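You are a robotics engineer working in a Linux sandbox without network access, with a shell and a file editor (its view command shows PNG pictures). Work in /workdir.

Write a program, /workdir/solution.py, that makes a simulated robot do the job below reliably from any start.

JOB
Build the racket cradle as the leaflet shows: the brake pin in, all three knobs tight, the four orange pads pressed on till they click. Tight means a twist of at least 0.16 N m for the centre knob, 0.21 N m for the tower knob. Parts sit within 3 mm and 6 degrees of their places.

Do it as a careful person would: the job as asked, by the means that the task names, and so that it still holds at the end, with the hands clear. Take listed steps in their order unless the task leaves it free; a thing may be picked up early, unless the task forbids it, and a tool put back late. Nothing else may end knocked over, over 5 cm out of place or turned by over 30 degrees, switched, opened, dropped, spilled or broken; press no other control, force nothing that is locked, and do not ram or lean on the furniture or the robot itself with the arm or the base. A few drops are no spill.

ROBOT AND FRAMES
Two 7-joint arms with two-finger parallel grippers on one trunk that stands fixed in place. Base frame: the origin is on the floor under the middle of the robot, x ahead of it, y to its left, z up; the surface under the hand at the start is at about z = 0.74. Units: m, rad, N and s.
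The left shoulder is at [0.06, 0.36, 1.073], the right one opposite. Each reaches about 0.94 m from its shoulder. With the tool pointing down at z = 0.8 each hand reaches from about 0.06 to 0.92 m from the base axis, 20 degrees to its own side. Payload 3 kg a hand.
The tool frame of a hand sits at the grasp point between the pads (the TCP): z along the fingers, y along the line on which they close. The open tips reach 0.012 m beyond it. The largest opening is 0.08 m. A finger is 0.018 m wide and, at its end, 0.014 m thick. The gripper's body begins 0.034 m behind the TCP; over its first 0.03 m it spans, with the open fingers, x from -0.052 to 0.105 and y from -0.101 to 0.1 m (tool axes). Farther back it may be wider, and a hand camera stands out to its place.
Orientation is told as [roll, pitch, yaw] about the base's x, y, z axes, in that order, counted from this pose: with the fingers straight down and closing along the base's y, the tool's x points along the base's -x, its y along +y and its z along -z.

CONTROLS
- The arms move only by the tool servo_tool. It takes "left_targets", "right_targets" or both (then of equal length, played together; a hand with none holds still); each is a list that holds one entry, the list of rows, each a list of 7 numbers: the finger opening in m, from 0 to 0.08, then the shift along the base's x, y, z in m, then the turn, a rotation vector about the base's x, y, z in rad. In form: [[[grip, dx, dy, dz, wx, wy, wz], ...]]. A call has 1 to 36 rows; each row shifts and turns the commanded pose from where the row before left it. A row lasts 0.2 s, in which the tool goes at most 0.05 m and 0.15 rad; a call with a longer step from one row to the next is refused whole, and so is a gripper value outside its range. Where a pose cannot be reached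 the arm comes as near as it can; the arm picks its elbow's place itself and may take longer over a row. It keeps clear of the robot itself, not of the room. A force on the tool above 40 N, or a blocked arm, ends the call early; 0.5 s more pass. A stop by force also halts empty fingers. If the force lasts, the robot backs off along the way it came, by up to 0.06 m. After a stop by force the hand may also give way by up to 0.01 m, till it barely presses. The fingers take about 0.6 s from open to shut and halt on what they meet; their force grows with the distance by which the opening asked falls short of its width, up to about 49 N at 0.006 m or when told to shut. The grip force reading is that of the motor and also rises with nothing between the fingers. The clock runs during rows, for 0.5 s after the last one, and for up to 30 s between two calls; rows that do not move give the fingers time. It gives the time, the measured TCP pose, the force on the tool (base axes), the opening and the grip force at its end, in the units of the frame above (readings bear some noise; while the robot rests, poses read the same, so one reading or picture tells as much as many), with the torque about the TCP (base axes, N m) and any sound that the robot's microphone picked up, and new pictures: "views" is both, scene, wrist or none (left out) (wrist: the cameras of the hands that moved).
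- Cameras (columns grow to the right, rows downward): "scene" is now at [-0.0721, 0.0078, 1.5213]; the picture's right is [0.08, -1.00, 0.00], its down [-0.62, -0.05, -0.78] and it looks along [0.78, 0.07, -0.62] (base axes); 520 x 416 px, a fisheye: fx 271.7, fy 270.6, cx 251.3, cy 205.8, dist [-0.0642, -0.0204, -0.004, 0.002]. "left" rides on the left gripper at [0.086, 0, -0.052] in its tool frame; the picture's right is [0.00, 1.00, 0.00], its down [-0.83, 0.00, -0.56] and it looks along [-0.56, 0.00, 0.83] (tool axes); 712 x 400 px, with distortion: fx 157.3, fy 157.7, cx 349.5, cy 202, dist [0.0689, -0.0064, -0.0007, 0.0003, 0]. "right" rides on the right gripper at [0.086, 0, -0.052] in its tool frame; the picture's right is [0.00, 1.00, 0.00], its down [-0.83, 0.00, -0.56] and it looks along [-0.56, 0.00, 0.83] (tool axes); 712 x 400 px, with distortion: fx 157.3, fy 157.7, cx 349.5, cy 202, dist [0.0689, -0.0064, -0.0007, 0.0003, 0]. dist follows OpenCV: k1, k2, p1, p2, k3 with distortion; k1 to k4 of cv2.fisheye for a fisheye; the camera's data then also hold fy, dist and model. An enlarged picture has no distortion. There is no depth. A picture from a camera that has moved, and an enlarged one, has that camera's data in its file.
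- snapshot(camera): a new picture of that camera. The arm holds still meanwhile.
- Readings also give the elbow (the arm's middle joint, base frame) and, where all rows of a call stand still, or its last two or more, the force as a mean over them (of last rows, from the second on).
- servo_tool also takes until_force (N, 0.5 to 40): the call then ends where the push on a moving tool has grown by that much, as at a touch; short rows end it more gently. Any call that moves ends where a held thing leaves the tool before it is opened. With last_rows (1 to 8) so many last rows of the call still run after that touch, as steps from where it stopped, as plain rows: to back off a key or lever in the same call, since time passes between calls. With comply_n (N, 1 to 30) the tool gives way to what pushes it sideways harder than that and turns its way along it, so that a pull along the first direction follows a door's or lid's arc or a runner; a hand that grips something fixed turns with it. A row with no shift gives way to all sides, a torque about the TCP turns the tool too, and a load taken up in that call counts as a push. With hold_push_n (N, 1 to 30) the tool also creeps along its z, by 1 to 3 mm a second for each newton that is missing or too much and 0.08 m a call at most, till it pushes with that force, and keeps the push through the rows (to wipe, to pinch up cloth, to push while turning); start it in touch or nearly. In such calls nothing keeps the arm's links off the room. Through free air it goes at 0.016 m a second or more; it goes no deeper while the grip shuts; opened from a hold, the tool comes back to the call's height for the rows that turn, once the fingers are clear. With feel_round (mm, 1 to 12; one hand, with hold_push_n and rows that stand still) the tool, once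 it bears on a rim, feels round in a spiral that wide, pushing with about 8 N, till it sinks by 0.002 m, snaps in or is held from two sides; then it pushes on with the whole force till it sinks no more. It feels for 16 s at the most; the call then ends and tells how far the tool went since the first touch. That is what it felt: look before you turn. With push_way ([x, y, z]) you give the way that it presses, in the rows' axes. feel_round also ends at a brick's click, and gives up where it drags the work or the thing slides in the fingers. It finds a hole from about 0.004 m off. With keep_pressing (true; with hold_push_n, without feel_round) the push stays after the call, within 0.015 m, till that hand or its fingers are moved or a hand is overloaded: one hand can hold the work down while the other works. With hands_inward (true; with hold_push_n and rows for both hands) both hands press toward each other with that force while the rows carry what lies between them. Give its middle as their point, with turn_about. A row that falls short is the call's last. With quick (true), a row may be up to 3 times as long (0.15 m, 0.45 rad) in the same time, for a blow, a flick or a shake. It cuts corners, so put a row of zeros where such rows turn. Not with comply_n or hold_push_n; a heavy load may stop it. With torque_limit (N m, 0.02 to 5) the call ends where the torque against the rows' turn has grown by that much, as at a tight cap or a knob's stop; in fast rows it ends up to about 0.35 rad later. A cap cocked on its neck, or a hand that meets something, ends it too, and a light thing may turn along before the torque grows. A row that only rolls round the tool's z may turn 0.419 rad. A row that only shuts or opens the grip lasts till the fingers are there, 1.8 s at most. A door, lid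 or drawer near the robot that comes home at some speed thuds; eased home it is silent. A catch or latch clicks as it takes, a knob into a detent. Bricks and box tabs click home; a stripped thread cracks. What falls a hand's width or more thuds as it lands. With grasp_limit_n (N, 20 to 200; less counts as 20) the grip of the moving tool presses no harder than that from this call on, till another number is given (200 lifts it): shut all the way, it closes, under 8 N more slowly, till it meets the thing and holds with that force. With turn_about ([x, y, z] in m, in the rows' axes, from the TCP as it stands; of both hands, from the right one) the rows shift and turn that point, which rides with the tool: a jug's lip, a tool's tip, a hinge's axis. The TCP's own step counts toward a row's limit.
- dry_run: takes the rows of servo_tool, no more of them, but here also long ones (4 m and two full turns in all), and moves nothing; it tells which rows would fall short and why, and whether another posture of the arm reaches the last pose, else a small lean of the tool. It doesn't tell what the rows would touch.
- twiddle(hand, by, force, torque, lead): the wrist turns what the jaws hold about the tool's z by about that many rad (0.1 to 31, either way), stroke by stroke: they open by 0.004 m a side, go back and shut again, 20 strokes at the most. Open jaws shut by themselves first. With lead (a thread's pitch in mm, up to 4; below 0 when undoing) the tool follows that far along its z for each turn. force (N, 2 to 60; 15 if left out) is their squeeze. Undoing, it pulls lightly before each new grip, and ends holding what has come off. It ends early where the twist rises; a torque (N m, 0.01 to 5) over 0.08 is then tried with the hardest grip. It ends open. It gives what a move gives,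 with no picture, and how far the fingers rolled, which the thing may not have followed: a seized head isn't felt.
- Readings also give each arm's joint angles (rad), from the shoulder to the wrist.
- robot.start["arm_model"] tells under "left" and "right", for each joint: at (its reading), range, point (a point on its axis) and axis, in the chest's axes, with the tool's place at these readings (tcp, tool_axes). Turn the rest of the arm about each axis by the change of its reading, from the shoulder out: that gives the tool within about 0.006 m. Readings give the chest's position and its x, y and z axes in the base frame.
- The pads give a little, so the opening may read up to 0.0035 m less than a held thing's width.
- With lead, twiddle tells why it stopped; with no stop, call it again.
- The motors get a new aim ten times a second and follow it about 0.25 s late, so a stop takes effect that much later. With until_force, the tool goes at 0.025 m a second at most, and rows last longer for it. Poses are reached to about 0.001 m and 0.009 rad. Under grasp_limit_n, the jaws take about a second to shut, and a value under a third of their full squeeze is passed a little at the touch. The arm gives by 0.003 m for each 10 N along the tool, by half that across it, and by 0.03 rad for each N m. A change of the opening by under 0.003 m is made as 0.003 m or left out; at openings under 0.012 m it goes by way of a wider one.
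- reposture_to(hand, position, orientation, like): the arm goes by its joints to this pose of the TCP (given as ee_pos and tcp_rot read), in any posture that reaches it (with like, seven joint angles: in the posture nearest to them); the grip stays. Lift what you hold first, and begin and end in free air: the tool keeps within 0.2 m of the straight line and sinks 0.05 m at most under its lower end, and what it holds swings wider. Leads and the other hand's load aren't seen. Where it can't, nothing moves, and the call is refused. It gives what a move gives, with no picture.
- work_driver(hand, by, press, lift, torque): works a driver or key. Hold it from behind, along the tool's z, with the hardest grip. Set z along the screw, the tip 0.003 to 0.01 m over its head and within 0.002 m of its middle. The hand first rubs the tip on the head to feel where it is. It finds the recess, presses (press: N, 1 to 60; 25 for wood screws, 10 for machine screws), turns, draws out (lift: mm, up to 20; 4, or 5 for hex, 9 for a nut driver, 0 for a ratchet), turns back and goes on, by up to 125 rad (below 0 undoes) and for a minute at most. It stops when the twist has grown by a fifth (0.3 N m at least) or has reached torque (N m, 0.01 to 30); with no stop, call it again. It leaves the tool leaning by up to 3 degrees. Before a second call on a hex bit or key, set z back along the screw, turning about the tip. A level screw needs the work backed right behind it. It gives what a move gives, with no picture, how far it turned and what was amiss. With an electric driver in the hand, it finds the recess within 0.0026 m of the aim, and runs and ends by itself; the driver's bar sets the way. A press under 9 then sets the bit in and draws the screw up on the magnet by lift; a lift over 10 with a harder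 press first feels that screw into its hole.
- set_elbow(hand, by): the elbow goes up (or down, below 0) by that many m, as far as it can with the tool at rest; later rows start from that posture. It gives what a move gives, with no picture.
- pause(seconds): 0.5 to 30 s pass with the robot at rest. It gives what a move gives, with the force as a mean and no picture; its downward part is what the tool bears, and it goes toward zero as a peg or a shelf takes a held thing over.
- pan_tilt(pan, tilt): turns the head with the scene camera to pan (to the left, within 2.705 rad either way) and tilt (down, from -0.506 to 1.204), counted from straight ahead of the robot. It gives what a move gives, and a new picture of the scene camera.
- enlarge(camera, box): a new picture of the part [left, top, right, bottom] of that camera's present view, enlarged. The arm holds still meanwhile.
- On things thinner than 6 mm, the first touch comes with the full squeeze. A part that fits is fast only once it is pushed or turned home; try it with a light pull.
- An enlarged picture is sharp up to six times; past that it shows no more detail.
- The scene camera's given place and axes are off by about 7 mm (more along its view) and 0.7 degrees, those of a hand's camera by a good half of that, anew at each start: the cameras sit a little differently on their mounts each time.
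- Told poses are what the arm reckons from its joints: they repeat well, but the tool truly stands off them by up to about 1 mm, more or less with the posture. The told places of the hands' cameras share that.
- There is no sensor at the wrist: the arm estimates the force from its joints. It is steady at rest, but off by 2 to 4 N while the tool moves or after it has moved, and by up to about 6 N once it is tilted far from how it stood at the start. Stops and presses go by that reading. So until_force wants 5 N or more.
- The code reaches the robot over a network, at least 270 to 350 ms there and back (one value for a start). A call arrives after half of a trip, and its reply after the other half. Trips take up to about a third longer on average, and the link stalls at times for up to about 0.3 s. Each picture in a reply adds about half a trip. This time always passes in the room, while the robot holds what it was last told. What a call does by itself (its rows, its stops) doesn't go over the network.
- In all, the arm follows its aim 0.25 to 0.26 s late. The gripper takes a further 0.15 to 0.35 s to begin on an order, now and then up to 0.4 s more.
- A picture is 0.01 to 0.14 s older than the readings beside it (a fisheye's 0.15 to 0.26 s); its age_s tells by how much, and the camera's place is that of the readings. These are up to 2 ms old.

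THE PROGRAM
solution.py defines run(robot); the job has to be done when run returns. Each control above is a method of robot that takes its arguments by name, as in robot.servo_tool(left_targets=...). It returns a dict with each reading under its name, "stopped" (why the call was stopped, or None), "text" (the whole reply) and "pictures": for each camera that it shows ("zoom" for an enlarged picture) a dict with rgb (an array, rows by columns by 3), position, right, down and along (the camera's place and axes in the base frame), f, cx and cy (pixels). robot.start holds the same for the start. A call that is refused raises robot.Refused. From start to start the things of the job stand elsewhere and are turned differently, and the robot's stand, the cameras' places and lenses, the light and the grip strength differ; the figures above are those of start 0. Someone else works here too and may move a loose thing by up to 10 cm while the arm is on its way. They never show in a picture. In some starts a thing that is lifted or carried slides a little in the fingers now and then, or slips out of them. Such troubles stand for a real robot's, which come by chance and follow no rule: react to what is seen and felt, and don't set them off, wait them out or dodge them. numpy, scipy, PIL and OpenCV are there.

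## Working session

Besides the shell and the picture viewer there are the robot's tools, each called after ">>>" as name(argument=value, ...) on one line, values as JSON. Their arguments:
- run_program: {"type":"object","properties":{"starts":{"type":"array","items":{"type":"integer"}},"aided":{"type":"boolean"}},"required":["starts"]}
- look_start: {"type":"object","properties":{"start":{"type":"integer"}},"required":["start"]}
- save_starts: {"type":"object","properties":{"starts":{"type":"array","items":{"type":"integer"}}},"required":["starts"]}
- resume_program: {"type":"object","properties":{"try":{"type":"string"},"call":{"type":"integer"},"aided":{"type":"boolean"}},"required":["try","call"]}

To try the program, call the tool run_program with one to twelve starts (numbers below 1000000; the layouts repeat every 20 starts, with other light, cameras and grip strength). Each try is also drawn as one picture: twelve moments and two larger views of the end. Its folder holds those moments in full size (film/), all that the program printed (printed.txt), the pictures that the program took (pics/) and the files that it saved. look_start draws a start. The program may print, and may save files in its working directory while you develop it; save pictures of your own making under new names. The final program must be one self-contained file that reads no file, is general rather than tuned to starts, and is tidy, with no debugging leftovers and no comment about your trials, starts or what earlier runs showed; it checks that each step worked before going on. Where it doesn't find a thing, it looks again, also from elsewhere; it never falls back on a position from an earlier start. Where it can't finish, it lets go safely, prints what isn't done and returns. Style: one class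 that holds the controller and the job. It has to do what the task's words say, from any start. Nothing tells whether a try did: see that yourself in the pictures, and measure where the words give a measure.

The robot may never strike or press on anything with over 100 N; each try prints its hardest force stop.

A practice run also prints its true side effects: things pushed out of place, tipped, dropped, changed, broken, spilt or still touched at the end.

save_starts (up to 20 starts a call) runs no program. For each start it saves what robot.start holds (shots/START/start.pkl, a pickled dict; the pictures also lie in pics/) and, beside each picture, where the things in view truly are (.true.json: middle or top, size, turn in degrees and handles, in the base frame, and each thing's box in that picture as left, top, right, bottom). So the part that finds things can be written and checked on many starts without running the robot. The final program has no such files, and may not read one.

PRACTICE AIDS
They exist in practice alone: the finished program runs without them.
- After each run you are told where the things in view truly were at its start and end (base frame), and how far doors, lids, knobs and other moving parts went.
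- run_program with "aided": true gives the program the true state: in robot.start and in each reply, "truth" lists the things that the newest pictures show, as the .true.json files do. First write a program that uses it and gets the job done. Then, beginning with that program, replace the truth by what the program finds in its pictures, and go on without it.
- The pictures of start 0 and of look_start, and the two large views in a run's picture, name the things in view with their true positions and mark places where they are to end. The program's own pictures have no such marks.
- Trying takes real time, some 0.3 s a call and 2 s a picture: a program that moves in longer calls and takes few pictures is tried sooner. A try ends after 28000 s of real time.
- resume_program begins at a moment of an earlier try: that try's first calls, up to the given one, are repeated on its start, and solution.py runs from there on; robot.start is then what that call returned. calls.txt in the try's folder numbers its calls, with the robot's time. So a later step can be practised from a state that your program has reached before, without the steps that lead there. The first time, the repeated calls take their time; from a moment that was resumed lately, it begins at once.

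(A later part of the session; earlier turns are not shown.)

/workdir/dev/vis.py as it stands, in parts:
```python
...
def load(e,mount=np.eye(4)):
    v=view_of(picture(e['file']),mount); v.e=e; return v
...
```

```bash
cd /workdir; sed -n 900,1270p src/f_job.py
```

```text
    def aim_at(self, hand, carrier, point, hover):
        """Measures the carrier with the hand as it will stand over the point, but drawn aside so that the point shows.

        Where the held part hides the carrier, its last measurement has to do.
        """
        ground, points = self.ground(10), self.outline_points(hand)
        back, aside = unit(cross(hover[:3, 1], UP)), unit(hover[:3, 1] * (1, 1, 0))
        screens = [Record(shape=hand_shape(self.width(hand)), pose=np.eye(4)), copied(hand.held, pose=hand.grasp)]
        options = []
        for by, side, up in itertools.product((65, 30, 0, -40), (0, -45, 45, -90, 90), (15, 60)):
            pose = shifted(hover, by * back + side * aside + up * UP)
            pose = shifted(pose, np.clip(10 + overlap(ground, apply(pose, points)), 0, 100) * UP)
            view = Record(**vars(hand.lens), pose=pose @ hand.camera,
                          screens=[copied(screen, pose=pose @ screen.pose) for screen in screens])
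            shown = apply(carrier.pose, visible_edges(view, carrier, self.things)[:, :3])
            way = unit(point - view.pose[:3, 3])
            worth = np.exp(-norm(shown - point) / 40).sum() * (way @ view.pose[:3, 2] > 0.78) * way[2] ** 2
            options.append((-worth / (1 + norm((pose - hover)[:3, 3]) / 150), pose))
        pose = next((pose for _, pose in sorted(options, key=lambda option: option[0])
                     if self.reaches(hand, pose, ground)), hover)
        for _ in range(2):
            try:
                self.travel(hand, pose)
            except RuntimeError:
                hand.barred += [hover] if hand.held else []
                raise
            before, view = carrier.pose, self.picture(hand, point - 15 * UP, 110 if carrier is self.base else 60)
            if self.track(view, carrier) or len(visible_edges(view, carrier, self.things)) < 20:
                return
            self.find_cradle()
            change = carrier.pose @ inverse(before)
            pose, point = change @ pose, apply(change, point)

    def height_over(self, part):
        """Looks at a part on its rod and tells how far it stands above its seat; None if it isn't there.

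        A part that seems to stand high is also seen from the other side.
        """
        hand, seat, heights = self.busy or self.hand_near(centre(part)), part.carrier.pose @ part.seat, []
        others, entry, middle = self.without(part), FITS[part.kind].entry, apply(seat, part.shape.middle)
        outward = unit((seat[:3, 3] - centre(self.base) - (1, 0, 0)) * (1, 1, 0))
        tips, tilt = ((0, -0.05, -0.1), 0.04) if part.kind in TIPPING else ((0,), 0.02)
        for side in (cross(UP, outward), -cross(UP, outward), outward):
            view = self.look(hand, middle, 130 * UP + 85 * side, max(part.shape.radius + 25, 60))
            self.track(view, part.carrier)
            seat = part.carrier.pose @ part.seat
            middle = apply(seat, part.shape.middle)
            foot = middle * (1, 1, 0) + seat[2, 3] * UP
            trials = [copied(part, pose=shifted(turned(seat, tip * seat[:3, 1], foot), up * UP))
                      for tip in tips for up in np.arange(0, entry + 4, 2.0)]
            trials.sort(key=lambda trial: -edge_support(view, trial, others, 2.0)[0])
            for trial in trials[:3]:
                refine([view], trial, [0.8, 0.8, 3, tilt, tilt, 0.3 if is_round(part.kind) else 0.06],
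                       reaches_for(view, trial, 2.5), others)
            best = max(trials[:3], key=lambda trial: rate([view], trial, others))
            if best.score > SURE and norm((best.pose - seat)[:2, 3]) < 3:
                heights.append(centre(best)[2] - middle[2])
                part.pose = shifted(best.pose, (max(0, np.mean(heights)) - heights[-1]) * UP)
                if len(heights) == 2 or heights[0] < FITS[part.kind].short + 2:
                    break
        return np.mean(heights) if heights else None

    def from_above(self, point, opening, sweep=(0,), line=np.zeros(3), tilts=(0,)):
        """A hand and a pose at a point in which it has room, also when turned by the angles of the sweep.

        The fingers close along the line, if one is given and room allows.
        """
        ground, roomy, outer, options = self.ground(2), self.ground(6), hand_points(opening), []
        for hand, yaw, tilt in itertools.product(self.hands, ALL_ROUND, tilts):
            tools = np.array([frame(point, tool_axes(yaw + angle, tilt)) for angle in sweep])
            points = np.vstack([apply(tool, outer) for tool in tools])
            rise = max(0, overlap(ground, points) + 1)
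            cost = rise + max(0, overlap(roomy, points)) / 20 + self.effort(hand, tools).max() + 6 * abs(tilt)
            options.append((cost + 2 * abs(tools[0, :3, 0] @ line) + (hand is not self.busy), rise, hand, tools))
        for cost, rise, hand, tools in sorted(options, key=lambda option: option[0]):
            if cost < 20 and all(self.reaches(hand, tool, ground) for tool in tools):
                return hand, shifted(tools[0], rise * UP)
        raise RuntimeError('no hand has room there')

    def press(self, top, opening, force):
        """Presses on the top of a part with the fingertips; a far-stretched arm gives a long way before it bears."""
        hand, tool = self.from_above(top + 14 * UP, opening, tilts=(0, 0.25, -0.25, 0.5, -0.5))
        hand.opening = opening
        self.travel(hand, shifted(tool, (35 if opening else 12) * UP))
        self.feel_down(hand, shifted(tool, UP), step=4)
        self.feel_down(hand, shifted(tool, -36 * UP), force=force, step=1.1)
        self.lift(hand, 40)

    def straddle(self, hand, tool, opening):
        """Lowers the open fingers round a knob or a post; tells whether they got down to the pose."""
        hand.opening = opening
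        self.travel(hand, shifted(tool, 25 * UP))
        return all(self.feel_down(hand, shifted(tool, up * UP), step=step) < 4 for up, step in ((10, 4), (0, 2.5)))

    def tighten(self, knob, height):
        """Runs a knob down its thread in strokes that keep clear of its neighbours; tells whether it got tight.

        Where the cradle gives way, the hand circles round the knob in a stroke; the next begins at the circle's middle.
        """
        opening, point = 2 * knob.shape.corners[:, 0].max() + 15, apply(knob.pose, (0, 0, 16)) - height * UP
        across = knob.carrier.pose[:3, 1] * (knob.carrier is not self.base)
        hand, tool = self.from_above(point, opening, np.linspace(0, -STROKE, 5), across)
        if not self.straddle(hand, shifted(tool, height * UP), opening):
            self.lift(hand, 25)
            return False
        chord = (np.eye(3) - rot(0, 0, -STROKE))[:2, :2]
        for count in range(1, 36):
            start = self.tool(hand)
            text = self.call('twiddle', hand=hand.name, by=STROKE, force=25, torque=TIGHT, lead=PITCH)['text']
            hand.opening = max(opening, self.width(hand))
            if 'torque asked for' in text or 'hold nothing' in text:
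                break
            miss = np.r_[np.linalg.solve(chord, (self.tool(hand) - start)[:2, 3]) + (start - tool)[:2, 3], 0]
            tool = shifted(tool, unit(miss) * np.clip(norm(miss) - 1.2, 0, 5))
            goal = shifted(tool, max(0, height - count * PITCH * STROKE / (2 * np.pi)) * UP)
            if self.play(hand, poses_between(self.tool(hand), goal), until_force=9)['stopped']:
                break
        self.jaws(hand, opening)
        self.lift(hand, 25)
        return 'torque asked for' in text

    def slacken(self, knob):
        """Turns a tower knob back until the parts under it can be moved."""
        point = apply(knob.carrier.pose @ knob.seat, 16 * Z)
        hand, tool = self.from_above(point, 47, np.linspace(0, SLACK, 4), knob.carrier.pose[:3, 1])
        if self.straddle(hand, tool, 47):
            self.call('twiddle', hand=hand.name, by=-SLACK, force=40, torque=2 * TIGHT, lead=-PITCH)
            self.jaws(hand, 47)
        self.lift(hand, 25)

    def nudge(self, thing, handles, opening, angle):
        """Takes the bar or an arm by the handiest of some points on its knobs or posts, and gently turns it."""
        pivot, handle = thing.pose[:3, 3], min(handles, key=lambda point: norm(point[:2] - (480, 0)))
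        hand, tool = self.from_above(handle, opening, line=unit(cross(UP, handle - pivot)))
        if self.straddle(hand, tool, opening):
            self.jaws(hand, 0, grasp_limit_n=20)
            goal = turned(self.tool(hand), angle * UP, pivot)
            self.play(hand, poses_between(self.tool(hand), goal, 1.5), until_force=15)
            self.jaws(hand, opening, grasp_limit_n=200)
        self.lift(hand, 25)

    # The job

    def fetch(self, kind, carrier, seat):
        """Gets a part of the kind into a hand, held so that it can go to its seat."""
        slack, short = FITS[kind].slack, FITS[kind].short
        for _ in range(16):
            seats = shifted(carrier.pose @ seat, short * UP) @ likenesses(kind)
            self.search(kind)
            stuck = [part for part in self.sure(kind) if norm(centre(part) - seats[0, :3, 3]) < part.shape.radius + 25]
            parts = stuck or self.sure(kind)
            plans = [self.plan(part, seats, slack) for part in parts]
            index = min(range(len(parts)), key=lambda i: plans[i].cost if plans[i] else BLOCKED + lean(parts[i].pose))
            hand = plans[index].hand if plans[index] else self.hand_near(centre(parts[index]))
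            part = self.inspect(hand, parts[index])
            if plan := part and self.plan(part, seats, slack):
                self.take(part, plan)
                return plan
            if part:
                self.rearrange(part, seats)
            elif stuck:
                raise RuntimeError(f'the {kind} has moved on its seat')
        raise LookupError(f'the {kind} could not be brought to hand')

    def rearrange(self, part, seats):
        """Brings a part that can't go straight to its seat to a better place, or puts a neighbour out of its way."""
        def onward(there):
            cost = 2 * self.cost_of(there, seats, self.without(part))
            return min(cost, 12) if lean(there.pose) < lean(part.pose) - 0.8 else cost

        if plan := self.stopover(part, onward):
            self.put_down(part, plan)
        elif plan := part.kind == 'bar' and self.haul(part, seats):
            self.drag(part, plan)
        elif not (any(self.put_aside(thing, centre(part)) for thing in (*self.hindrances(part), part))
                  or self.coax(part)):
            raise RuntimeError(f'no way is found to take the {part.kind}')

    def put_aside(self, part, shunned):
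        """Moves a loose part away from a point, to where it can be taken later; tells whether there was a way to."""
        plan = self.stopover(part, self.access, shunned)
        if plan:
            part = self.inspect(plan.hand, part)
            plan = part and self.stopover(part, self.access, shunned)
        if plan:
            self.put_down(part, plan)
        return bool(plan)

    def clear_site(self):
        """Moves those loose parts aside that the bar would come down on, or that the growing cradle would shut in."""
        bar = next(thing for thing in self.foreseen(len(STEPS)) if thing.kind == 'bar')
        for part in self.loose():
            far = norm(centre(part) - centre(self.base)) > 320 + part.shape.radius
            if part.kind == 'bar' or part.score < SURE or far:
                continue
            struck = not bar.carrier and overlap(widened(height_map([part]), 12), apply(bar.pose, bar.shape.skin)) > -4
            later = self.access(part)
            if struck or later > 2.5 and later > 1 + self.cost_of(part, part.pose[None], self.without(*self.loose())):
                self.put_aside(part, centre(self.base))

    def place_base(self):
        """Slides the base, if need be, to where all of the cradle will be within reach."""
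        for _ in range(3):
            self.find_cradle()
            plan = self.base_shift()
            if not plan:
                return
            self.attempt(self.drag, self.base, plan)

    def already_on(self, kind, carrier, seat):
        """The part that is on a seat but not yet secured, or None; one lost near the seat may have dropped onto it."""
        part = next((thing for thing in self.without(*self.cradle) if thing.carrier), None)
        guess = copied(thing_of(kind, carrier.pose @ seat), carrier=carrier, seat=seat)
        near = any(norm((spot - centre(guess))[:2]) < guess.shape.radius + 60 for spot in self.last_seen[kind][-2:])
        if part or not (near and self.missing(kind)):
            return part
        self.things.append(guess)
        if self.height_over(guess) is None:
            self.things = self.without(guess)
            return None
        self.forget_surplus(kind)
        self.clicks = 0
        return guess

    def mount(self, kind, carrier, upright):
        """Puts a part on its seat, which is given in its carrier's frame, unless one is there; then secures it."""
        self.find_cradle()
        part = self.already_on(kind, carrier, upright)
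        if not part:
            self.clear_site()
            if kind == 'pin':
                self.turn_bar()
            plan, self.clicks = self.fetch(kind, carrier, upright), 0
            part = self.insert(plan.hand, carrier, inverse(carrier.pose) @ shifted(plan.seat, -FITS[kind].short * UP))
        self.secure(part, upright)
        if kind == 'tower knob':
            self.square_arm(part, upright)
        self.cradle.append(part)

    def secure(self, part, upright):
        """Checks that a part sits on its seat, and presses or screws it home as its kind needs."""
        kind, tight = part.kind, False
        for attempt in range(6):
            height = self.height_over(part)
            if height is None:
                self.find_cradle()
                height = self.height_over(part)
            if height is None:
                part.carrier = None
                self.forget(part)
                raise RuntimeError(f'the {kind} is not on its seat')
            fast = tight if kind in KNOBS else self.clicks > 0 or kind != 'pad'
            if fast and height < (4.5 if kind == 'pad' else 3 if kind in TIPPING else 2.2 + 0.4 * attempt):
                return
            if height > FITS[kind].entry - 3 or attempt == 5:
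                break
            if kind in KNOBS:
                tight = self.tighten(part, max(height, 0))
                self.flatten(part)
                self.find_cradle()
            else:
                point, opening = PRESSES[kind]
                top = apply(part.carrier.pose @ upright, point) + height * UP
                self.press(top, opening, min(39, 27 + 6 * attempt if kind == 'pad' else 12 + 5 * attempt))
        if height < 4.5:
            self.doubts.append(f'{kind} (it is on, but was not felt or heard to go home)')
            return
        part.carrier, part.score = None, 1.0
        raise RuntimeError(f'the {kind} is stuck above its seat')

    def turn_bar(self):
        """Turns the bar on its spindle, if need be, until its hole stands over the socket for the pin."""
        bar, = self.of('bar')
        for _ in range(3):
            place = turned(bar.pose, -self.askew(bar) * UP, centre(bar))
            plan = abs(self.askew(bar)) > 0.025 and self.plan(bar, place[None], 1)
            if not plan:
                return
            self.drag(bar, plan)
            self.find_cradle()

    def square_arm(self, knob, upright):
        """Turns an arm back in line with the bar, with its knob slackened, where it has crept round on its rods."""
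        arm, shortfall = min(self.of('arm'), key=lambda part: norm((part.pose - knob.pose)[:2, 3])), 0
        for count in range(3):
            angle = self.askew(arm.carrier) - self.askew(arm)
            if not 0.012 < abs(angle) < 0.1:
                return
            shortfall += angle if count else 0
            with contextlib.suppress(RuntimeError):
                self.slacken(knob)
                self.find_cradle()
                posts = [apply(arm.pose, (-66.4, y, 30)) for y in (-88.5, 88.5)]
                self.nudge(arm, posts, 28, self.askew(arm.carrier) - self.askew(arm) + shortfall)
            self.secure(knob, upright)

    def square_bar(self):
        """Turns the bar back in line with the base, by a tower knob, where it has crept round in the pin's play."""
        bar, shortfall = *self.of('bar'), 0
        for count in range(3):
            self.find_cradle()
            angle = -self.askew(bar)
            if not 0.007 < abs(angle) < 0.1:
                return
            shortfall += angle if count else 0.002 * np.sign(angle)
            self.nudge(bar, [apply(knob.pose, 18 * Z) for knob in self.of('tower knob')], 47, angle + shortfall)

    def flatten(self, knob):
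        """Notes that what lies under a tightened knob lies flat."""
        for thing in self.things:
            if thing.kind in TIPPING and thing.carrier and norm((thing.pose - knob.pose)[:2, 3]) < 10:
                thing.pose = thing.carrier.pose @ thing.seat

    def recover(self):
        """Puts what a hand still holds back where it was taken, or else on a free spot."""
        for hand in self.hands:
            part = hand.held
            if not part:
                continue
            ground = self.ground(2)
            places = [hand.source] + [place for pose in (hand.source, self.tool(hand) @ hand.grasp)
                                      for place in self.free_places(part, pose[:3, :3])]
            for place in places:
                tool = shifted(place @ inverse(hand.grasp), 6 * UP)
                if (hand.held and apply(place, part.shape.corners)[:, 2].min() < TABLE + 16
                        and overlap(ground, apply(tool, self.outline_points(hand))) < 0
                        and self.reaches(hand, tool, ground)):
                    try:
                        self.travel(hand, shifted(tool, 35 * UP))
                        self.set_down(hand, place)
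                    except RuntimeError as setback:
                        print(f'{part.kind}: {setback}')
            if hand.held:
                self.feel_down(hand, frame(self.tool(hand)[:3, 3] * (1, 1, 0) + TABLE * UP, self.tool(hand)[:3, :3]))
                self.let_go(hand)

    def insist(self, action, *arguments):
        """Carries out an action; after a setback, empties the hands and begins it afresh."""
        self.left.barred, self.right.barred = [], []
        for _ in range(8):
            try:
                self.recover()
                return action(*arguments)
            except (RuntimeError, self.robot.Refused) as setback:
                print(f'Setback: {setback}.')
        raise LookupError('there were too many setbacks')

    def attempt(self, action, *arguments):
        """Carries out an action; if it fails, says why."""
        try:
            action(*arguments)
        except Exception as trouble:
            print(f'Broke off: {trouble}.')

    def assemble(self):
        self.insist(self.survey)
        self.insist(self.place_base)
        for kind, carrier, seat in STEPS[len(self.cradle):]:
            self.insist(self.mount, kind, self.cradle[carrier], seat)
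        self.square_bar()

    def build(self):
        self.attempt(self.assemble)
        if self.busy:
            self.attempt(self.insist, lambda: self.park(self.busy))
        undone = self.doubts + [kind for kind, _, _ in STEPS[max(1, len(self.cradle)):]]
        print(f'Not done: {", ".join(undone)}.' if undone else 'The cradle is built.')


def run(robot):
    CradleBuilder(robot).build()
```

View /workdir/runs/049_start175/film.png

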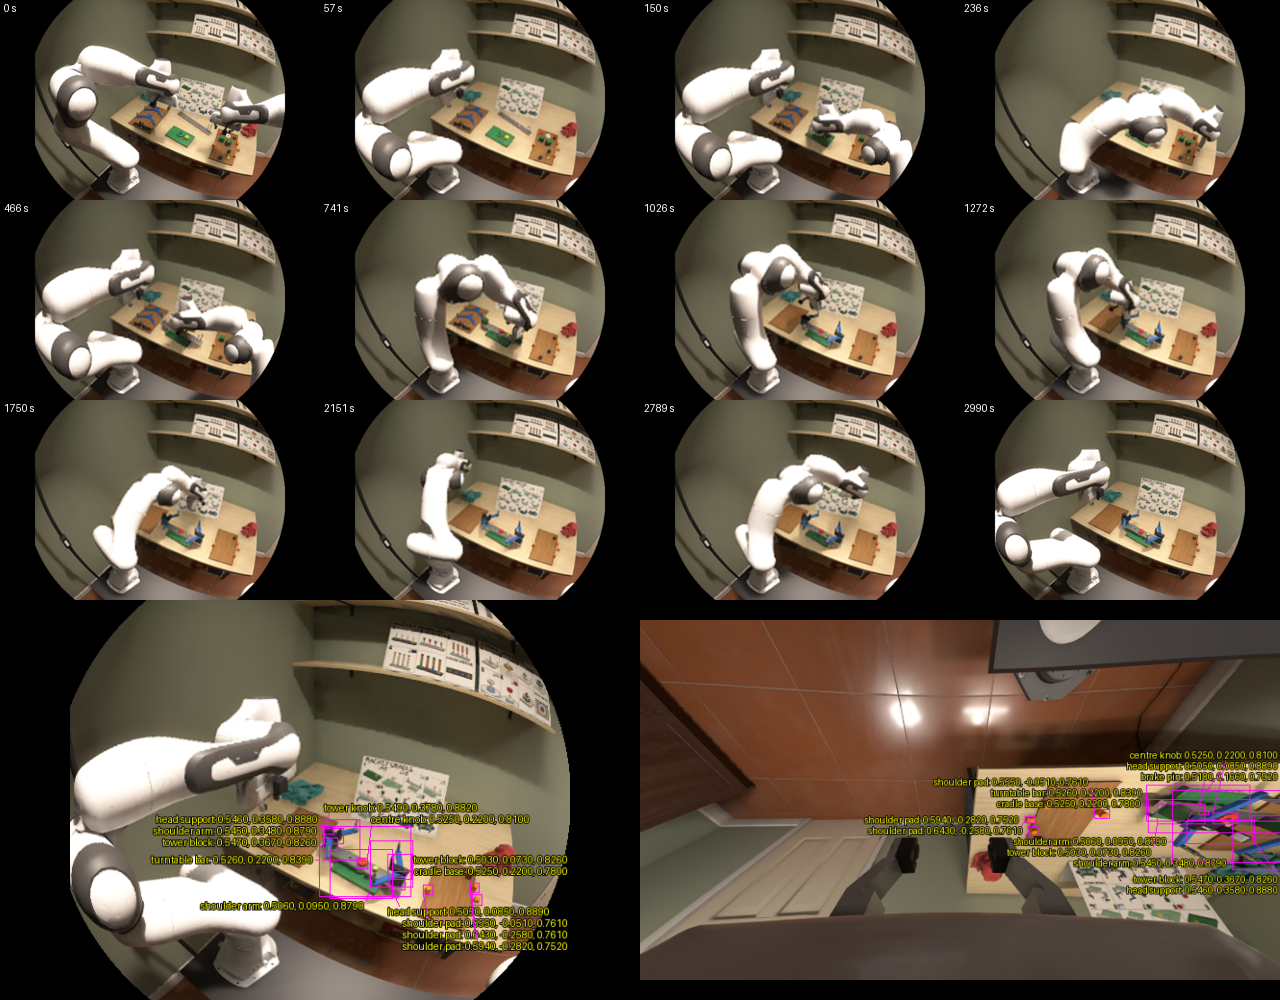

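```bash
cd /workdir; grep -n twiddle runs/049_start175/calls.txt | awk '{print $1,$2,$3}' | tr '\n' ';' | cut -c1-1500; echo; awk '$2>1000 && $2<1420' runs/049_start175/calls.txt | awk '{printf "%s:%s:%s ", $1,$2,substr($4,1,4)}'; echo; ls runs/049_start175/pics | grep png | tr '\n' ' ' | cut -c1-4000; cat dev/sheet.py | head -20
```

```text
198:198 355.0 s;200:200 367.5 s;202:202 379.7 s;204:204 391.9 s;206:206 404.4 s;208:208 416.6 s;210:210 429.2 s;212:212 441.8 s;214:214 454.3 s;216:216 466.5 s;218:218 479.2 s;220:220 491.7 s;222:222 503.9 s;224:224 516.1 s;226:226 528.4 s;228:228 540.6 s;230:230 552.8 s;232:232 565.4 s;234:234 577.6 s;236:236 595.9 s;505:505 1060.6 s;507:507 1072.8 s;509:509 1085.0 s;511:511 1097.2 s;513:513 1109.0 s;515:515 1121.2 s;517:517 1133.5 s;519:519 1146.0 s;521:521 1158.2 s;523:523 1170.7 s;525:525 1182.9 s;527:527 1195.1 s;529:529 1207.0 s;531:531 1219.5 s;533:533 1231.7 s;535:535 1243.9 s;537:537 1256.3 s;539:539 1268.7 s;541:541 1280.9 s;543:543 1299.1 s;557:557 1326.7 s;579:579 1366.8 s;594:594 1404.0 s;

472:1000.6:serv 473:1001.9:paus 474:1002.2:enla 475:1006.6:serv 476:1007.9:paus 477:1008.2:enla 478:1011.2:serv 479:1013.0:serv 480:1014.9:serv 481:1016.2:paus 482:1016.5:enla 483:1018.5:serv 484:1021.2:serv 485:1026.4:serv 486:1027.7:paus 487:1028.0:enla 488:1029.8:serv 489:1030.8:serv 490:1032.0:paus 491:1032.3:enla 492:1035.0:serv 493:1036.6:serv 494:1039.0:serv 495:1040.4:serv 496:1041.6:serv 497:1042.6:serv 498:1043.9:serv 499:1045.2:paus 500:1045.5:enla 501:1047.6:serv 502:1048.6:serv 503:1050.2:serv 504:1052.0:serv 505:1060.6:twid 506:1064.2:serv 507:1072.8:twid 508:1076.4:serv 509:1085.0:twid 510:1088.6:serv 511:1097.2:twid 512:1100.7:serv 513:1109.0:twid 514:1112.6:serv 515:1121.2:twid 516:1124.8:serv 517:1133.5:twid 518:1137.1:serv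 519:1146.0:twid 520:1149.6:serv 521:1158.2:twid 522:1161.8:serv 523:1170.7:twid 524:1174.3:serv 525:1182.9:twid 526:1186.5:serv 527:1195.1:twid 528:1198.7:serv 529:1207.0:twid 530:1210.6:serv 531:1219.5:twid 532:1223.1:serv 533:1231.7:twid 534:1235.3:serv 535:1243.9:twid 536:1247.6:serv 537:1256.3:twid 538:1259.9:serv 539:1268.7:twid 540:1272.3:serv 541:1280.9:twid 542:1284.5:serv 543:1299.1:twid 544:1300.1:serv 545:1301.5:serv 546:1302.8:serv 547:1304.8:repo 548:1306.1:paus 549:1306.4:enla 550:1309.8:serv 551:1311.1:paus 552:1311.4:enla 553:1315.1:serv 554:1316.1:serv 555:1317.7:serv 556:1319.3:serv 557:1326.7:twid 558:1327.7:serv 559:1329.1:serv 560:1330.2:serv 561:1331.8:serv 562:1333.1:paus 563:1333.4:enla 564:1336.6:serv 565:1337.6:serv 566:1339.2:serv 567:1341.0:serv 568:1343.2:serv 569:1344.4:serv 570:1345.6:serv 571:1347.1:serv 572:1348.2:serv 573:1349.5:serv 574:1350.8:paus 575:1351.1:enla 576:1354.3:serv 577:1355.9:serv 578:1357.7:serv 579:1366.8:twid 580:1368.5:serv 581:1369.5:serv 582:1370.9:serv 583:1372.0:serv 584:1373.6:serv 585:1374.9:paus 586:1375.2:enla 587:1378.2:serv 588:1379.5:paus 589:1379.8:enla 590:1381.8:serv 591:1382.8:serv 592:1384.4:serv 593:1386.2:serv 594:1404.0:twid 595:1405.5:serv 596:1406.9:serv 597:1408.0:serv 598:1409.8:serv 599:1411.2:paus 600:1411.4:enla 601:1414.1:serv 602:1415.4:paus 603:1415.7:enla 604:1418.7:serv 
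000_left.png 000_right.png 000_scene.png 003_zoom.png 008_zoom.png 012_zoom.png 016_zoom.png 020_zoom.png 024_zoom.png 027_zoom.png 031_zoom.png 035_zoom.png 040_zoom.png 045_zoom.png 048_zoom.png 052_zoom.png 055_zoom.png 060_zoom.png 065_zoom.png 068_zoom.png 073_zoom.png 077_zoom.png 080_zoom.png 086_zoom.png 092_zoom.png 096_zoom.png 1002_zoom.png 1006_zoom.png 1010_zoom.png 1013_zoom.png 1016_zoom.png 1020_zoom.png 1023_zoom.png 1028_zoom.png 1031_zoom.png 1035_zoom.png 1039_zoom.png 1042_zoom.png 1046_zoom.png 1050_zoom.png 1054_zoom.png 1057_zoom.png 105_zoom.png 1061_zoom.png 1065_zoom.png 1068_zoom.png 1071_zoom.png 1074_zoom.png 1077_zoom.png 1081_zoom.png 1085_zoom.png 1088_zoom.png 1093_zoom.png 1096_zoom.png 1099_zoom.png 109_zoom.png 1103_zoom.png 1106_zoom.png 1110_zoom.png 1113_zoom.png 1116_zoom.png 1120_zoom.png 1124_zoom.png 1127_zoom.png 1132_zoom.png 1135_zoom.png 1139_zoom.png 1144_zoom.png 1147_zoom.png 114_zoom.png 1150_zoom.png 1153_zoom.png 1158_zoom.png 1161_zoom.png 1164_zoom.png 1167_zoom.png 1170_zoom.png 1174_zoom.png 1178_zoom.png 117_zoom.png 1181_zoom.png 1185_zoom.png 1188_zoom.png 1191_zoom.png 1194_zoom.png 1198_zoom.png 1201_zoom.png 1205_zoom.png 1209_zoom.png 1212_zoom.png 1215_zoom.png 1218_zoom.png 121_zoom.png 1221_zoom.png 1224_zoom.png 1228_zoom.png 1232_zoom.png 1235_zoom.png 1238_zoom.png 1241_zoom.png 1244_zoom.png 1247_zoom.png 1251_zoom.png 1255_zoom.png 1259_zoom.png 1262_zoom.png 1265_zoom.png 1268_zoom.png 1272_zoom.png 1275_zoom.png 1278_zoom.png 127_zoom.png 1282_zoom.png 1286_zoom.png 1289_zoom.png 1292_zoom.png 1295_zoom.png 1298_zoom.png 1302_zoom.png 1305_zoom.png 1308_zoom.png 1312_zoom.png 1315_zoom.png 1318_zoom.png 1321_zoom.png 1324_zoom.png 1328_zoom.png 132_zoom.png 1331_zoom.png 1334_zoom.png 1337_zoom.png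 1340_zoom.png 1344_zoom.png 1349_zoom.png 1352_zoom.png 1355_zoom.png 1358_zoom.png 1361_zoom.png 1364_zoom.png 1368_zoom.png 136_zoom.png 1371_zoom.png 1374_zoom.png 1378_zoom.png 1381_zoom.png 1384_zoom.png 1387_zoom.png 1390_zoom.png 1394_zoom.png 1399_zoom.png 1403_zoom.png 1407_zoom.png 1412_zoom.png 1416_zoom.png 1419_zoom.png 1422_zoom.png 1426_zoom.png 1431_zoom.png 1435_zoom.png 1439_zoom.png 1443_zoom.png 1447_zoom.png 1451_zoom.png 145_zoom.png 148_zoom.png 153_zoom.png 156_zoom.png 162_zoom.png 168_zoom.png 175_zoom.png 178_zoom.png 189_zoom.png 192_zoom.png 197_zoom.png 200_zoom.png 204_zoom.png 210_zoom.png 215_zoom.png 219_zoom.png 228_zoom.png 286_zoom.png 289_zoom.png 292_zoom.png 295_zoom.png 301_zoom.png 304_zoom.png 307_zoom.png 312_zoom.png 317_zoom.png 320_zoom.png 332_zoom.png 335_zoom.png 339_zoom.png 342_zoom.png 346_zoom.png 351_zoom.png 356_zoom.png 359_zoom.png 372_zoom.png 376_zoom.png 380_zoom.png 383_zoom.png 386_zoom.png 391_zoom.png 397_zoom.png 400_zoom.png 409_zoom.png 412_zoom.png 416_zoom.png 419_zoom.png 423_zoom.png 428_zoom.png 433_zoom.png 436_zoom.png 446_zoom.png 450_zoom.png 454_zoom.png 457_zoom.png 460_zoom.png 465_zoom.png 470_zoom.png 473_zoom.png 482_zoom.png 485_zoom.png 489_zoom.png 492_zoom.png 495_zoom.png 500_zoom.png 505_zoom.png 509_zoom.png 517_zoom.png 520_zoom.png 524_zoom.png 527_zoom.png 530_zoom.png 535_zoom.png 541_zoom.png 545_zoom.png 554_zoom.png 607_zoom.png 610_zoom.png 621_zoom.png 634_zoom.png 645_zoom.png 648_zoom.png 659_zoom.png 663_zoom.png 666_zoom.png 670_zoom.png 673_zoom.png 676_zoom.png 681_zoom.png 686_zoom.png 689_zoom.png 700_zoom.png 704_zoom.png 707_zoom.png 710_zoom.png 714_zoom.png 717_zoom.png 720_zoom.png 723_zoom.png 727_zoom.png 730_zoom.png 733_zoom.png 736_zoom.png 739_zoom.png 743_zoom.png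 747_zoom.png 751_zoom.png 754_zoom.png 758_zoom.png 761_zoom.png 764_zoom.png 768_zoom.png 771_zoom.png 774_zoom.png 777_zoom.png 780_zoom.png 783_zoom.png 787_zoom.png 791_zoom.png 796_zoom.png 800_zoom.png 803_zoom.png 807_zoom.png 810_zoom.png 813_zoom.png 816_zoom.png 820_zoom.png 824_zoom.png 827_zoom.png 830_zoom.png 833_zoom.png 836_zoom.png 840_zoom.png 845_zoom.png 849_zoom
import sys
from PIL import Image, ImageDraw
def sheet(files,out,cols=2,scale=1.0):
    ims=[Image.open(f).convert('RGB') for f in files]
    w=int(max(i.width for i in ims)*scale);h=int(max(i.height for i in ims)*scale)
    rows=(len(ims)+cols-1)//cols
    W=Image.new('RGB',(w*cols,h*rows))
    for k,(im,f) in enumerate(zip(ims,files)):
        im=im.resize((int(im.width*scale),int(im.height*scale)),Image.LANCZOS)
        ImageDraw.Draw(im).text((2,2),f.split('/')[-1],fill=(255,0,255))
        W.paste(im,((k%cols)*w,(k//cols)*h))
    W.save(out)
if __name__=='__main__':
    sheet(sys.argv[4:],sys.argv[1],int(sys.argv[2]),float(sys.argv[3]))
```

```bash
cd /workdir; awk '$1>=594 && $1<720' runs/049_start175/calls.txt | awk '{printf "%s:%s:%s ", $1,$2,substr($4,1,4)}'; echo; P=runs/049_start175/pics; python - <<'E'
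import json,glob,os
fs=sorted(glob.glob('/workdir/runs/049_start175/pics/*_zoom.png'),key=lambda f:int(os.path.basename(f).split('_')[0]))
calls=[l.split() for l in open('/workdir/runs/049_start175/calls.txt')]
en=[c for c in calls if c[3]=='enlarge']
print(len(fs),len(en))
for f,c in zip(fs,en):
    if 598<=int(c[0])<=720:
        j=json.load(open(f[:-4]+'.json'))
        print(c[0],c[1],os.path.basename(f),[round(v*1000) for v in j['position']])
E
```

```text
594:1404.0:twid 595:1405.5:serv 596:1406.9:serv 597:1408.0:serv 598:1409.8:serv 599:1411.2:paus 600:1411.4:enla 601:1414.1:serv 602:1415.4:paus 603:1415.7:enla 604:1418.7:serv 605:1420.0:paus 606:1420.2:enla 607:1424.1:serv 608:1425.7:serv 609:1427.0:paus 610:1427.3:enla 611:1429.5:serv 612:1430.8:paus 613:1431.0:enla 614:1433.9:serv 615:1435.2:paus 616:1435.5:enla 617:1439.3:serv 618:1440.9:serv 619:1442.8:serv 620:1444.1:paus 621:1444.4:enla 622:1446.4:serv 623:1448.4:serv 624:1450.8:serv 625:1452.1:paus 626:1452.4:enla 627:1454.0:serv 628:1455.3:paus 629:1455.6:enla 630:1457.1:serv 631:1458.7:serv 632:1461.0:serv 633:1462.4:serv 634:1479.4:serv 635:1481.6:serv 636:1482.8:serv 637:1483.9:serv 638:1486.3:repo 639:1487.6:paus 640:1487.9:enla 641:1490.2:serv 642:1491.5:paus 643:1491.8:enla 644:1495.5:serv 645:1496.8:paus 646:1497.1:enla 647:1500.4:serv 648:1501.7:paus 649:1502.0:enla 650:1507.0:serv 651:1508.0:serv 652:1509.3:paus 653:1509.6:enla 654:1512.1:serv 655:1513.4:paus 656:1513.7:enla 657:1517.7:serv 658:1519.0:paus 659:1519.3:enla 660:1522.6:serv 661:1523.9:paus 662:1524.2:enla 663:1527.4:serv 664:1530.8:serv 665:1532.1:paus 666:1532.4:enla 667:1534.7:serv 668:1536.0:paus 669:1536.3:enla 670:1540.0:serv 671:1541.3:paus 672:1541.6:enla 673:1543.7:serv 674:1545.0:paus 675:1545.3:enla 676:1549.5:repo 677:1550.8:paus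 678:1551.1:enla 679:1555.1:serv 680:1557.8:repo 681:1559.1:paus 682:1559.4:enla 683:1562.9:repo 684:1566.1:serv 685:1567.4:paus 686:1567.7:enla 687:1570.5:serv 688:1571.8:paus 689:1572.1:enla 690:1576.0:serv 691:1577.3:paus 692:1577.6:enla 693:1583.4:serv 694:1586.2:repo 695:1587.5:paus 696:1587.8:enla 697:1590.3:serv 698:1591.6:paus 699:1591.9:enla 700:1595.7:serv 701:1597.0:paus 702:1597.3:enla 703:1600.5:repo 704:1604.2:repo 705:1605.5:paus 706:1605.8:enla 707:1610.2:serv 708:1611.5:paus 709:1611.8:enla 710:1614.8:serv 711:1616.1:paus 712:1616.4:enla 713:1619.7:serv 714:1621.0:paus 715:1621.3:enla 716:1625.5:repo 717:1626.8:paus 718:1627.1:enla 719:1630.0:serv 
339 339
600 1411.4 659_zoom.png [486, 220, 1040]
603 1415.7 663_zoom.png [475, 393, 1012]
606 1420.2 666_zoom.png [486, 222, 1040]
610 1427.3 670_zoom.png [497, -102, 906]
613 1431.0 673_zoom.png [432, -167, 906]
616 1435.5 676_zoom.png [401, -79, 872]
621 1444.4 681_zoom.png [403, -77, 817]
626 1452.4 686_zoom.png [479, 78, 999]
629 1455.6 689_zoom.png [429, 120, 980]
640 1487.9 700_zoom.png [580, 46, 1012]
643 1491.8 704_zoom.png [420, 78, 1013]
646 1497.1 707_zoom.png [486, -21, 1013]
649 1502.0 710_zoom.png [486, 220, 1039]
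653 1509.6 714_zoom.png [588, 49, 1014]
656 1513.7 717_zoom.png [419, 75, 1012]
659 1519.3 720_zoom.png [489, -20, 1014]
662 1524.2 723_zoom.png [485, 220, 1039]
666 1532.4 727_zoom.png [587, 48, 1013]
669 1536.3 730_zoom.png [418, 75, 1012]
672 1541.6 733_zoom.png [489, -20, 1013]
675 1545.3 736_zoom.png [432, 66, 1089]
678 1551.1 739_zoom.png [520, 544, 1090]
682 1559.4 743_zoom.png [519, -155, 1090]
686 1567.7 747_zoom.png [607, 576, 1092]
689 1572.1 751_zoom.png [418, 574, 1089]
692 1577.6 754_zoom.png [605, -56, 1090]
696 1587.8 758_zoom.png [606, -265, 1090]
699 1591.9 761_zoom.png [416, -55, 1090]
702 1597.3 764_zoom.png [416, -265, 1090]
706 1605.8 768_zoom.png [417, 156, 1090]
709 1611.8 771_zoom.png [606, 363, 1090]
712 1616.4 774_zoom.png [418, 365, 1090]
715 1621.3 777_zoom.png [606, 157, 1090]
718 1627.1 780_zoom.png [608, 784, 1090]
```

```bash
cd /workdir; P=runs/049_start175/pics; python dev/sheet.py /tmp/a.png 3 0.75 $P/670_zoom.png $P/676_zoom.png $P/681_zoom.png $P/686_zoom.png $P/689_zoom.png $P/700_zoom.png $P/704_zoom.png $P/707_zoom.png $P/710_zoom.png
```

```text
(no output)
```

View /tmp/a.png

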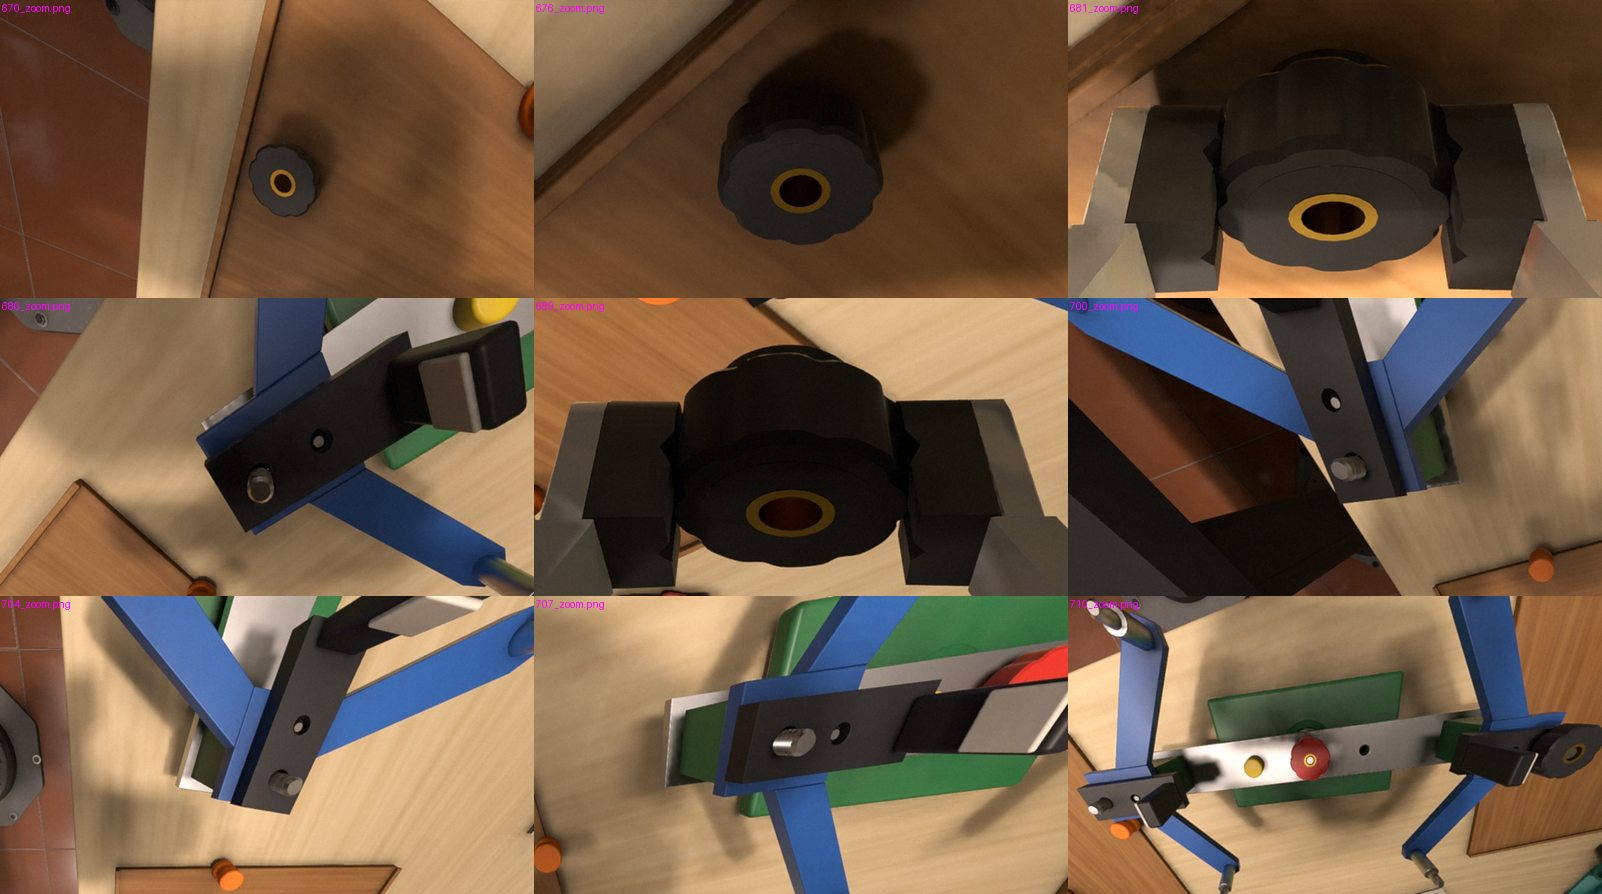

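```bash
cd /workdir; sed -n 60,128p src/b_models.py; ls dev | tr '\n' ' '; cat dev/fr.py
```

```text
        solids += [prism('blue', (leg * (1, side))[::side], 0, 10, edges='fh', pitch=5),
                   column('metal', 5.9, 10, 40.6, at, edges='hs'), column('metal', 3.4, 40.6, 54.6, at, edges='s'),
                   column('metal', 3.4, 54.6, 56, at, 2.1, edges='h')]
    rims = [rim(radius, z, (x, 0), facing) for radius, x in ((4.5, 0), (3.5, -22)) for z, facing in ((10, 1), (0, -1))]
    return body(solids, rims, colour='blue', count=2,
                rests=[(UPRIGHT, 2 * np.pi), (rot(0, 2.6, 0), 2 * np.pi), (rot(0, -1.65, 0), 2 * np.pi)])


def support_shape():
    solids = [box('black', (-55, 14), (-13, 13), (0, 12)), box('black', (-54.5, -46), (-8.6, 8.6), (12, 53.5)),
              box('metal', (-46, -44.2), (-8, 8), (35.3, 51.6))]
    rims = [rim(radius, z, (x, 0), facing) for radius, x in ((4.5, 0), (3.5, -22)) for z, facing in ((12, 1), (0, -1))]
    rests = [UPRIGHT, ON_SIDE, ON_SIDE.T, ON_END.T, rot(0, 2.52, 0)]
    return body(solids, rims, colour='black', count=2, rests=[(rest, 2 * np.pi) for rest in rests])


def pad_shape():
    solids = [column('orange', 12, 0, 8, pitch=2), column('orange', 12, 8, 13, tip=8.5, edges='s', pitch=2),
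              column('orange', 8.5, 13, 18, tip=12, edges='s', pitch=2),
              column('orange', 12, 18, 26, edges='fs', pitch=2), column('orange', 12, 26, 27, tip=11, edges='fh')]
    return body(solids, [rim(3.9, 0, facing=-1, count=32)], colour='orange', count=4,
                rests=[(UPRIGHT, 0), (UPSIDE_DOWN, 0), (ON_SIDE, 2 * np.pi)])


def tray_shape(half, *extras):
    solids = [box('wood', (-154, 154), (-half, half), (0, 8), edges='h', pitch=10), *extras]
    solids += [box('wood', x, (-half, half), (0, 12), edges='h', pitch=10) for x in ((-160, -154), (154, 160))]
    return body(solids, colour='wood', count=1, rests=[(UPRIGHT, 0)])


def leaflet_shape():
    """The leaflet stands like a tent; its ridge runs along y."""
    foot = np.array([(0, -210), (200, -210), (200, 210), (0, 210)], float)
    tent = prism('paper', foot, 0, 280, foot * (0.01, 1) + (99, 0), edges='fs', pitch=12)
    return body([tent], colour='paper', count=1, rests=[])


def hand_shape(opening):
    """The fingers and the lower end of the palm, in the tool frame."""
    def patch(x, y0, y1, side=1, out=0):
        return (np.array([(-x, y0), (x, y0), (x, y1), (-x, y1)]) + (0, out))[::side] * (1, side)

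    solids = [prism('hand', patch(31, -102, 102), -60, -36, patch(21, -101, 101), edges='')]
    for side in (-1, 1):
        finger = side, opening / 2
        solids += [prism('hand', patch(9, 0, 14.2, *finger), -7, 10, edges=''),
                   prism('hand', patch(10.5, 9, 26.5, *finger), -25, -7, patch(9, 6, 14.2, *finger), edges=''),
                   prism('hand', patch(10.5, 9, 26.5, *finger), -37, -25, edges='')]
    return Record(solids=solids, middle=np.zeros(3), radius=1000.0)


SHAPES = {'base': base_shape(), 'left tray': tray_shape(110), 'leaflet': leaflet_shape(), 'bar': bar_shape(),
          'right tray': tray_shape(105, box('wood', (99, 125), (-78, -52), (8, 38))),
          'arm': arm_shape(), 'block': block_shape(), 'support': support_shape(), 'ring': ring_shape(),
          'centre knob': knob_shape('red', 19, 1), 'tower knob': knob_shape('black', 16, 2),
          'pad': pad_shape(), 'pin': pin_shape()}
TRAYS = ('left tray', 'right tray')
FIXTURES = ('base', 'leaflet', *TRAYS)
PARTS = ('bar', 'arm', 'block', 'centre knob', 'pad', 'tower knob', 'support', 'ring', 'pin')


def thing_of(kind, pose):
    return Record(kind=kind, shape=SHAPES[kind], pose=pose, carrier=None, seat=None, score=0.0)


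def copied(thing, **changes):
    return Record(**{**vars(thing), **changes})


__pycache__ appendix.py colours.pkl dbg.py drop.py ds.py ed.py exp_head.py final_v042.py final_v046.py final_v049.py fixtures.pkl fr.py g0.py kin.py lg.py lint.py m1.py m2.py m3.py m4.py m5.py m6.py m7.py meas.py mk.py mo.py mounts.pkl rb.py sheet.py show.py sim.py st.py stats.py stuck.pkl stuck.py t1.py t10.py t11.py t12.py t2.py t20.py t21.py t22.py t23.py t23v.py t24.py t25.py t26.py t3.py t30.py t31.py t32.py t33.py t34.py t4.py t40.py t5.py t50.py t51.py t52.py t53.py t54.py t6.py t7.py t8.py t9.py truth.py vis.py x1.py x_arm.py x_cam.py x_coax.py x_drop.py x_spin.py """fr.py RUN least: context of feel_round calls that went sideways by more than least mm"""
import sys,glob,re
for d in sorted(glob.glob('/workdir/runs/%s*'%sys.argv[1])):
    L=[l.strip() for l in open(d+'/log.txt')]
    for i,s in enumerate(L):
        m=re.search(r'feel_round.*first touch: \[(.*?)\]',s)
        if not m: continue
        v=[float(x)*1000 for x in m.group(1).split(',')]
        if (v[0]**2+v[1]**2)**.5<float(sys.argv[2]): continue
        print('==',d[14:])
        j=max(k for k in range(i) if L[k].startswith('< track'))
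        for t in L[j:i+6]:
            if t.startswith('> ') or 'picture' in t or t.startswith('< aim') or t.startswith('< insert'): continue
            t=re.sub(r' q3 \S+ ey\S+','',t); t=re.sub(r"\{'hold_push.*\]\}",'FEEL',t); t=re.sub(r'stopped in row.*first touch|the \w+ tool went since the first touch','',t)
            t=t.replace("{'until_force'","{uf").replace('servo_t ','').replace(' | ','|').replace('yaw ','y').replace('slant ','s').replace('lean ','l')
            print(t[:150])
```

```bash
cd /workdir; P=runs/049_start175/pics; python dev/sheet.py /tmp/a.png 2 1.1 $P/686_zoom.png $P/700_zoom.png $P/704_zoom.png $P/707_zoom.png
```

```text
(no output)
```

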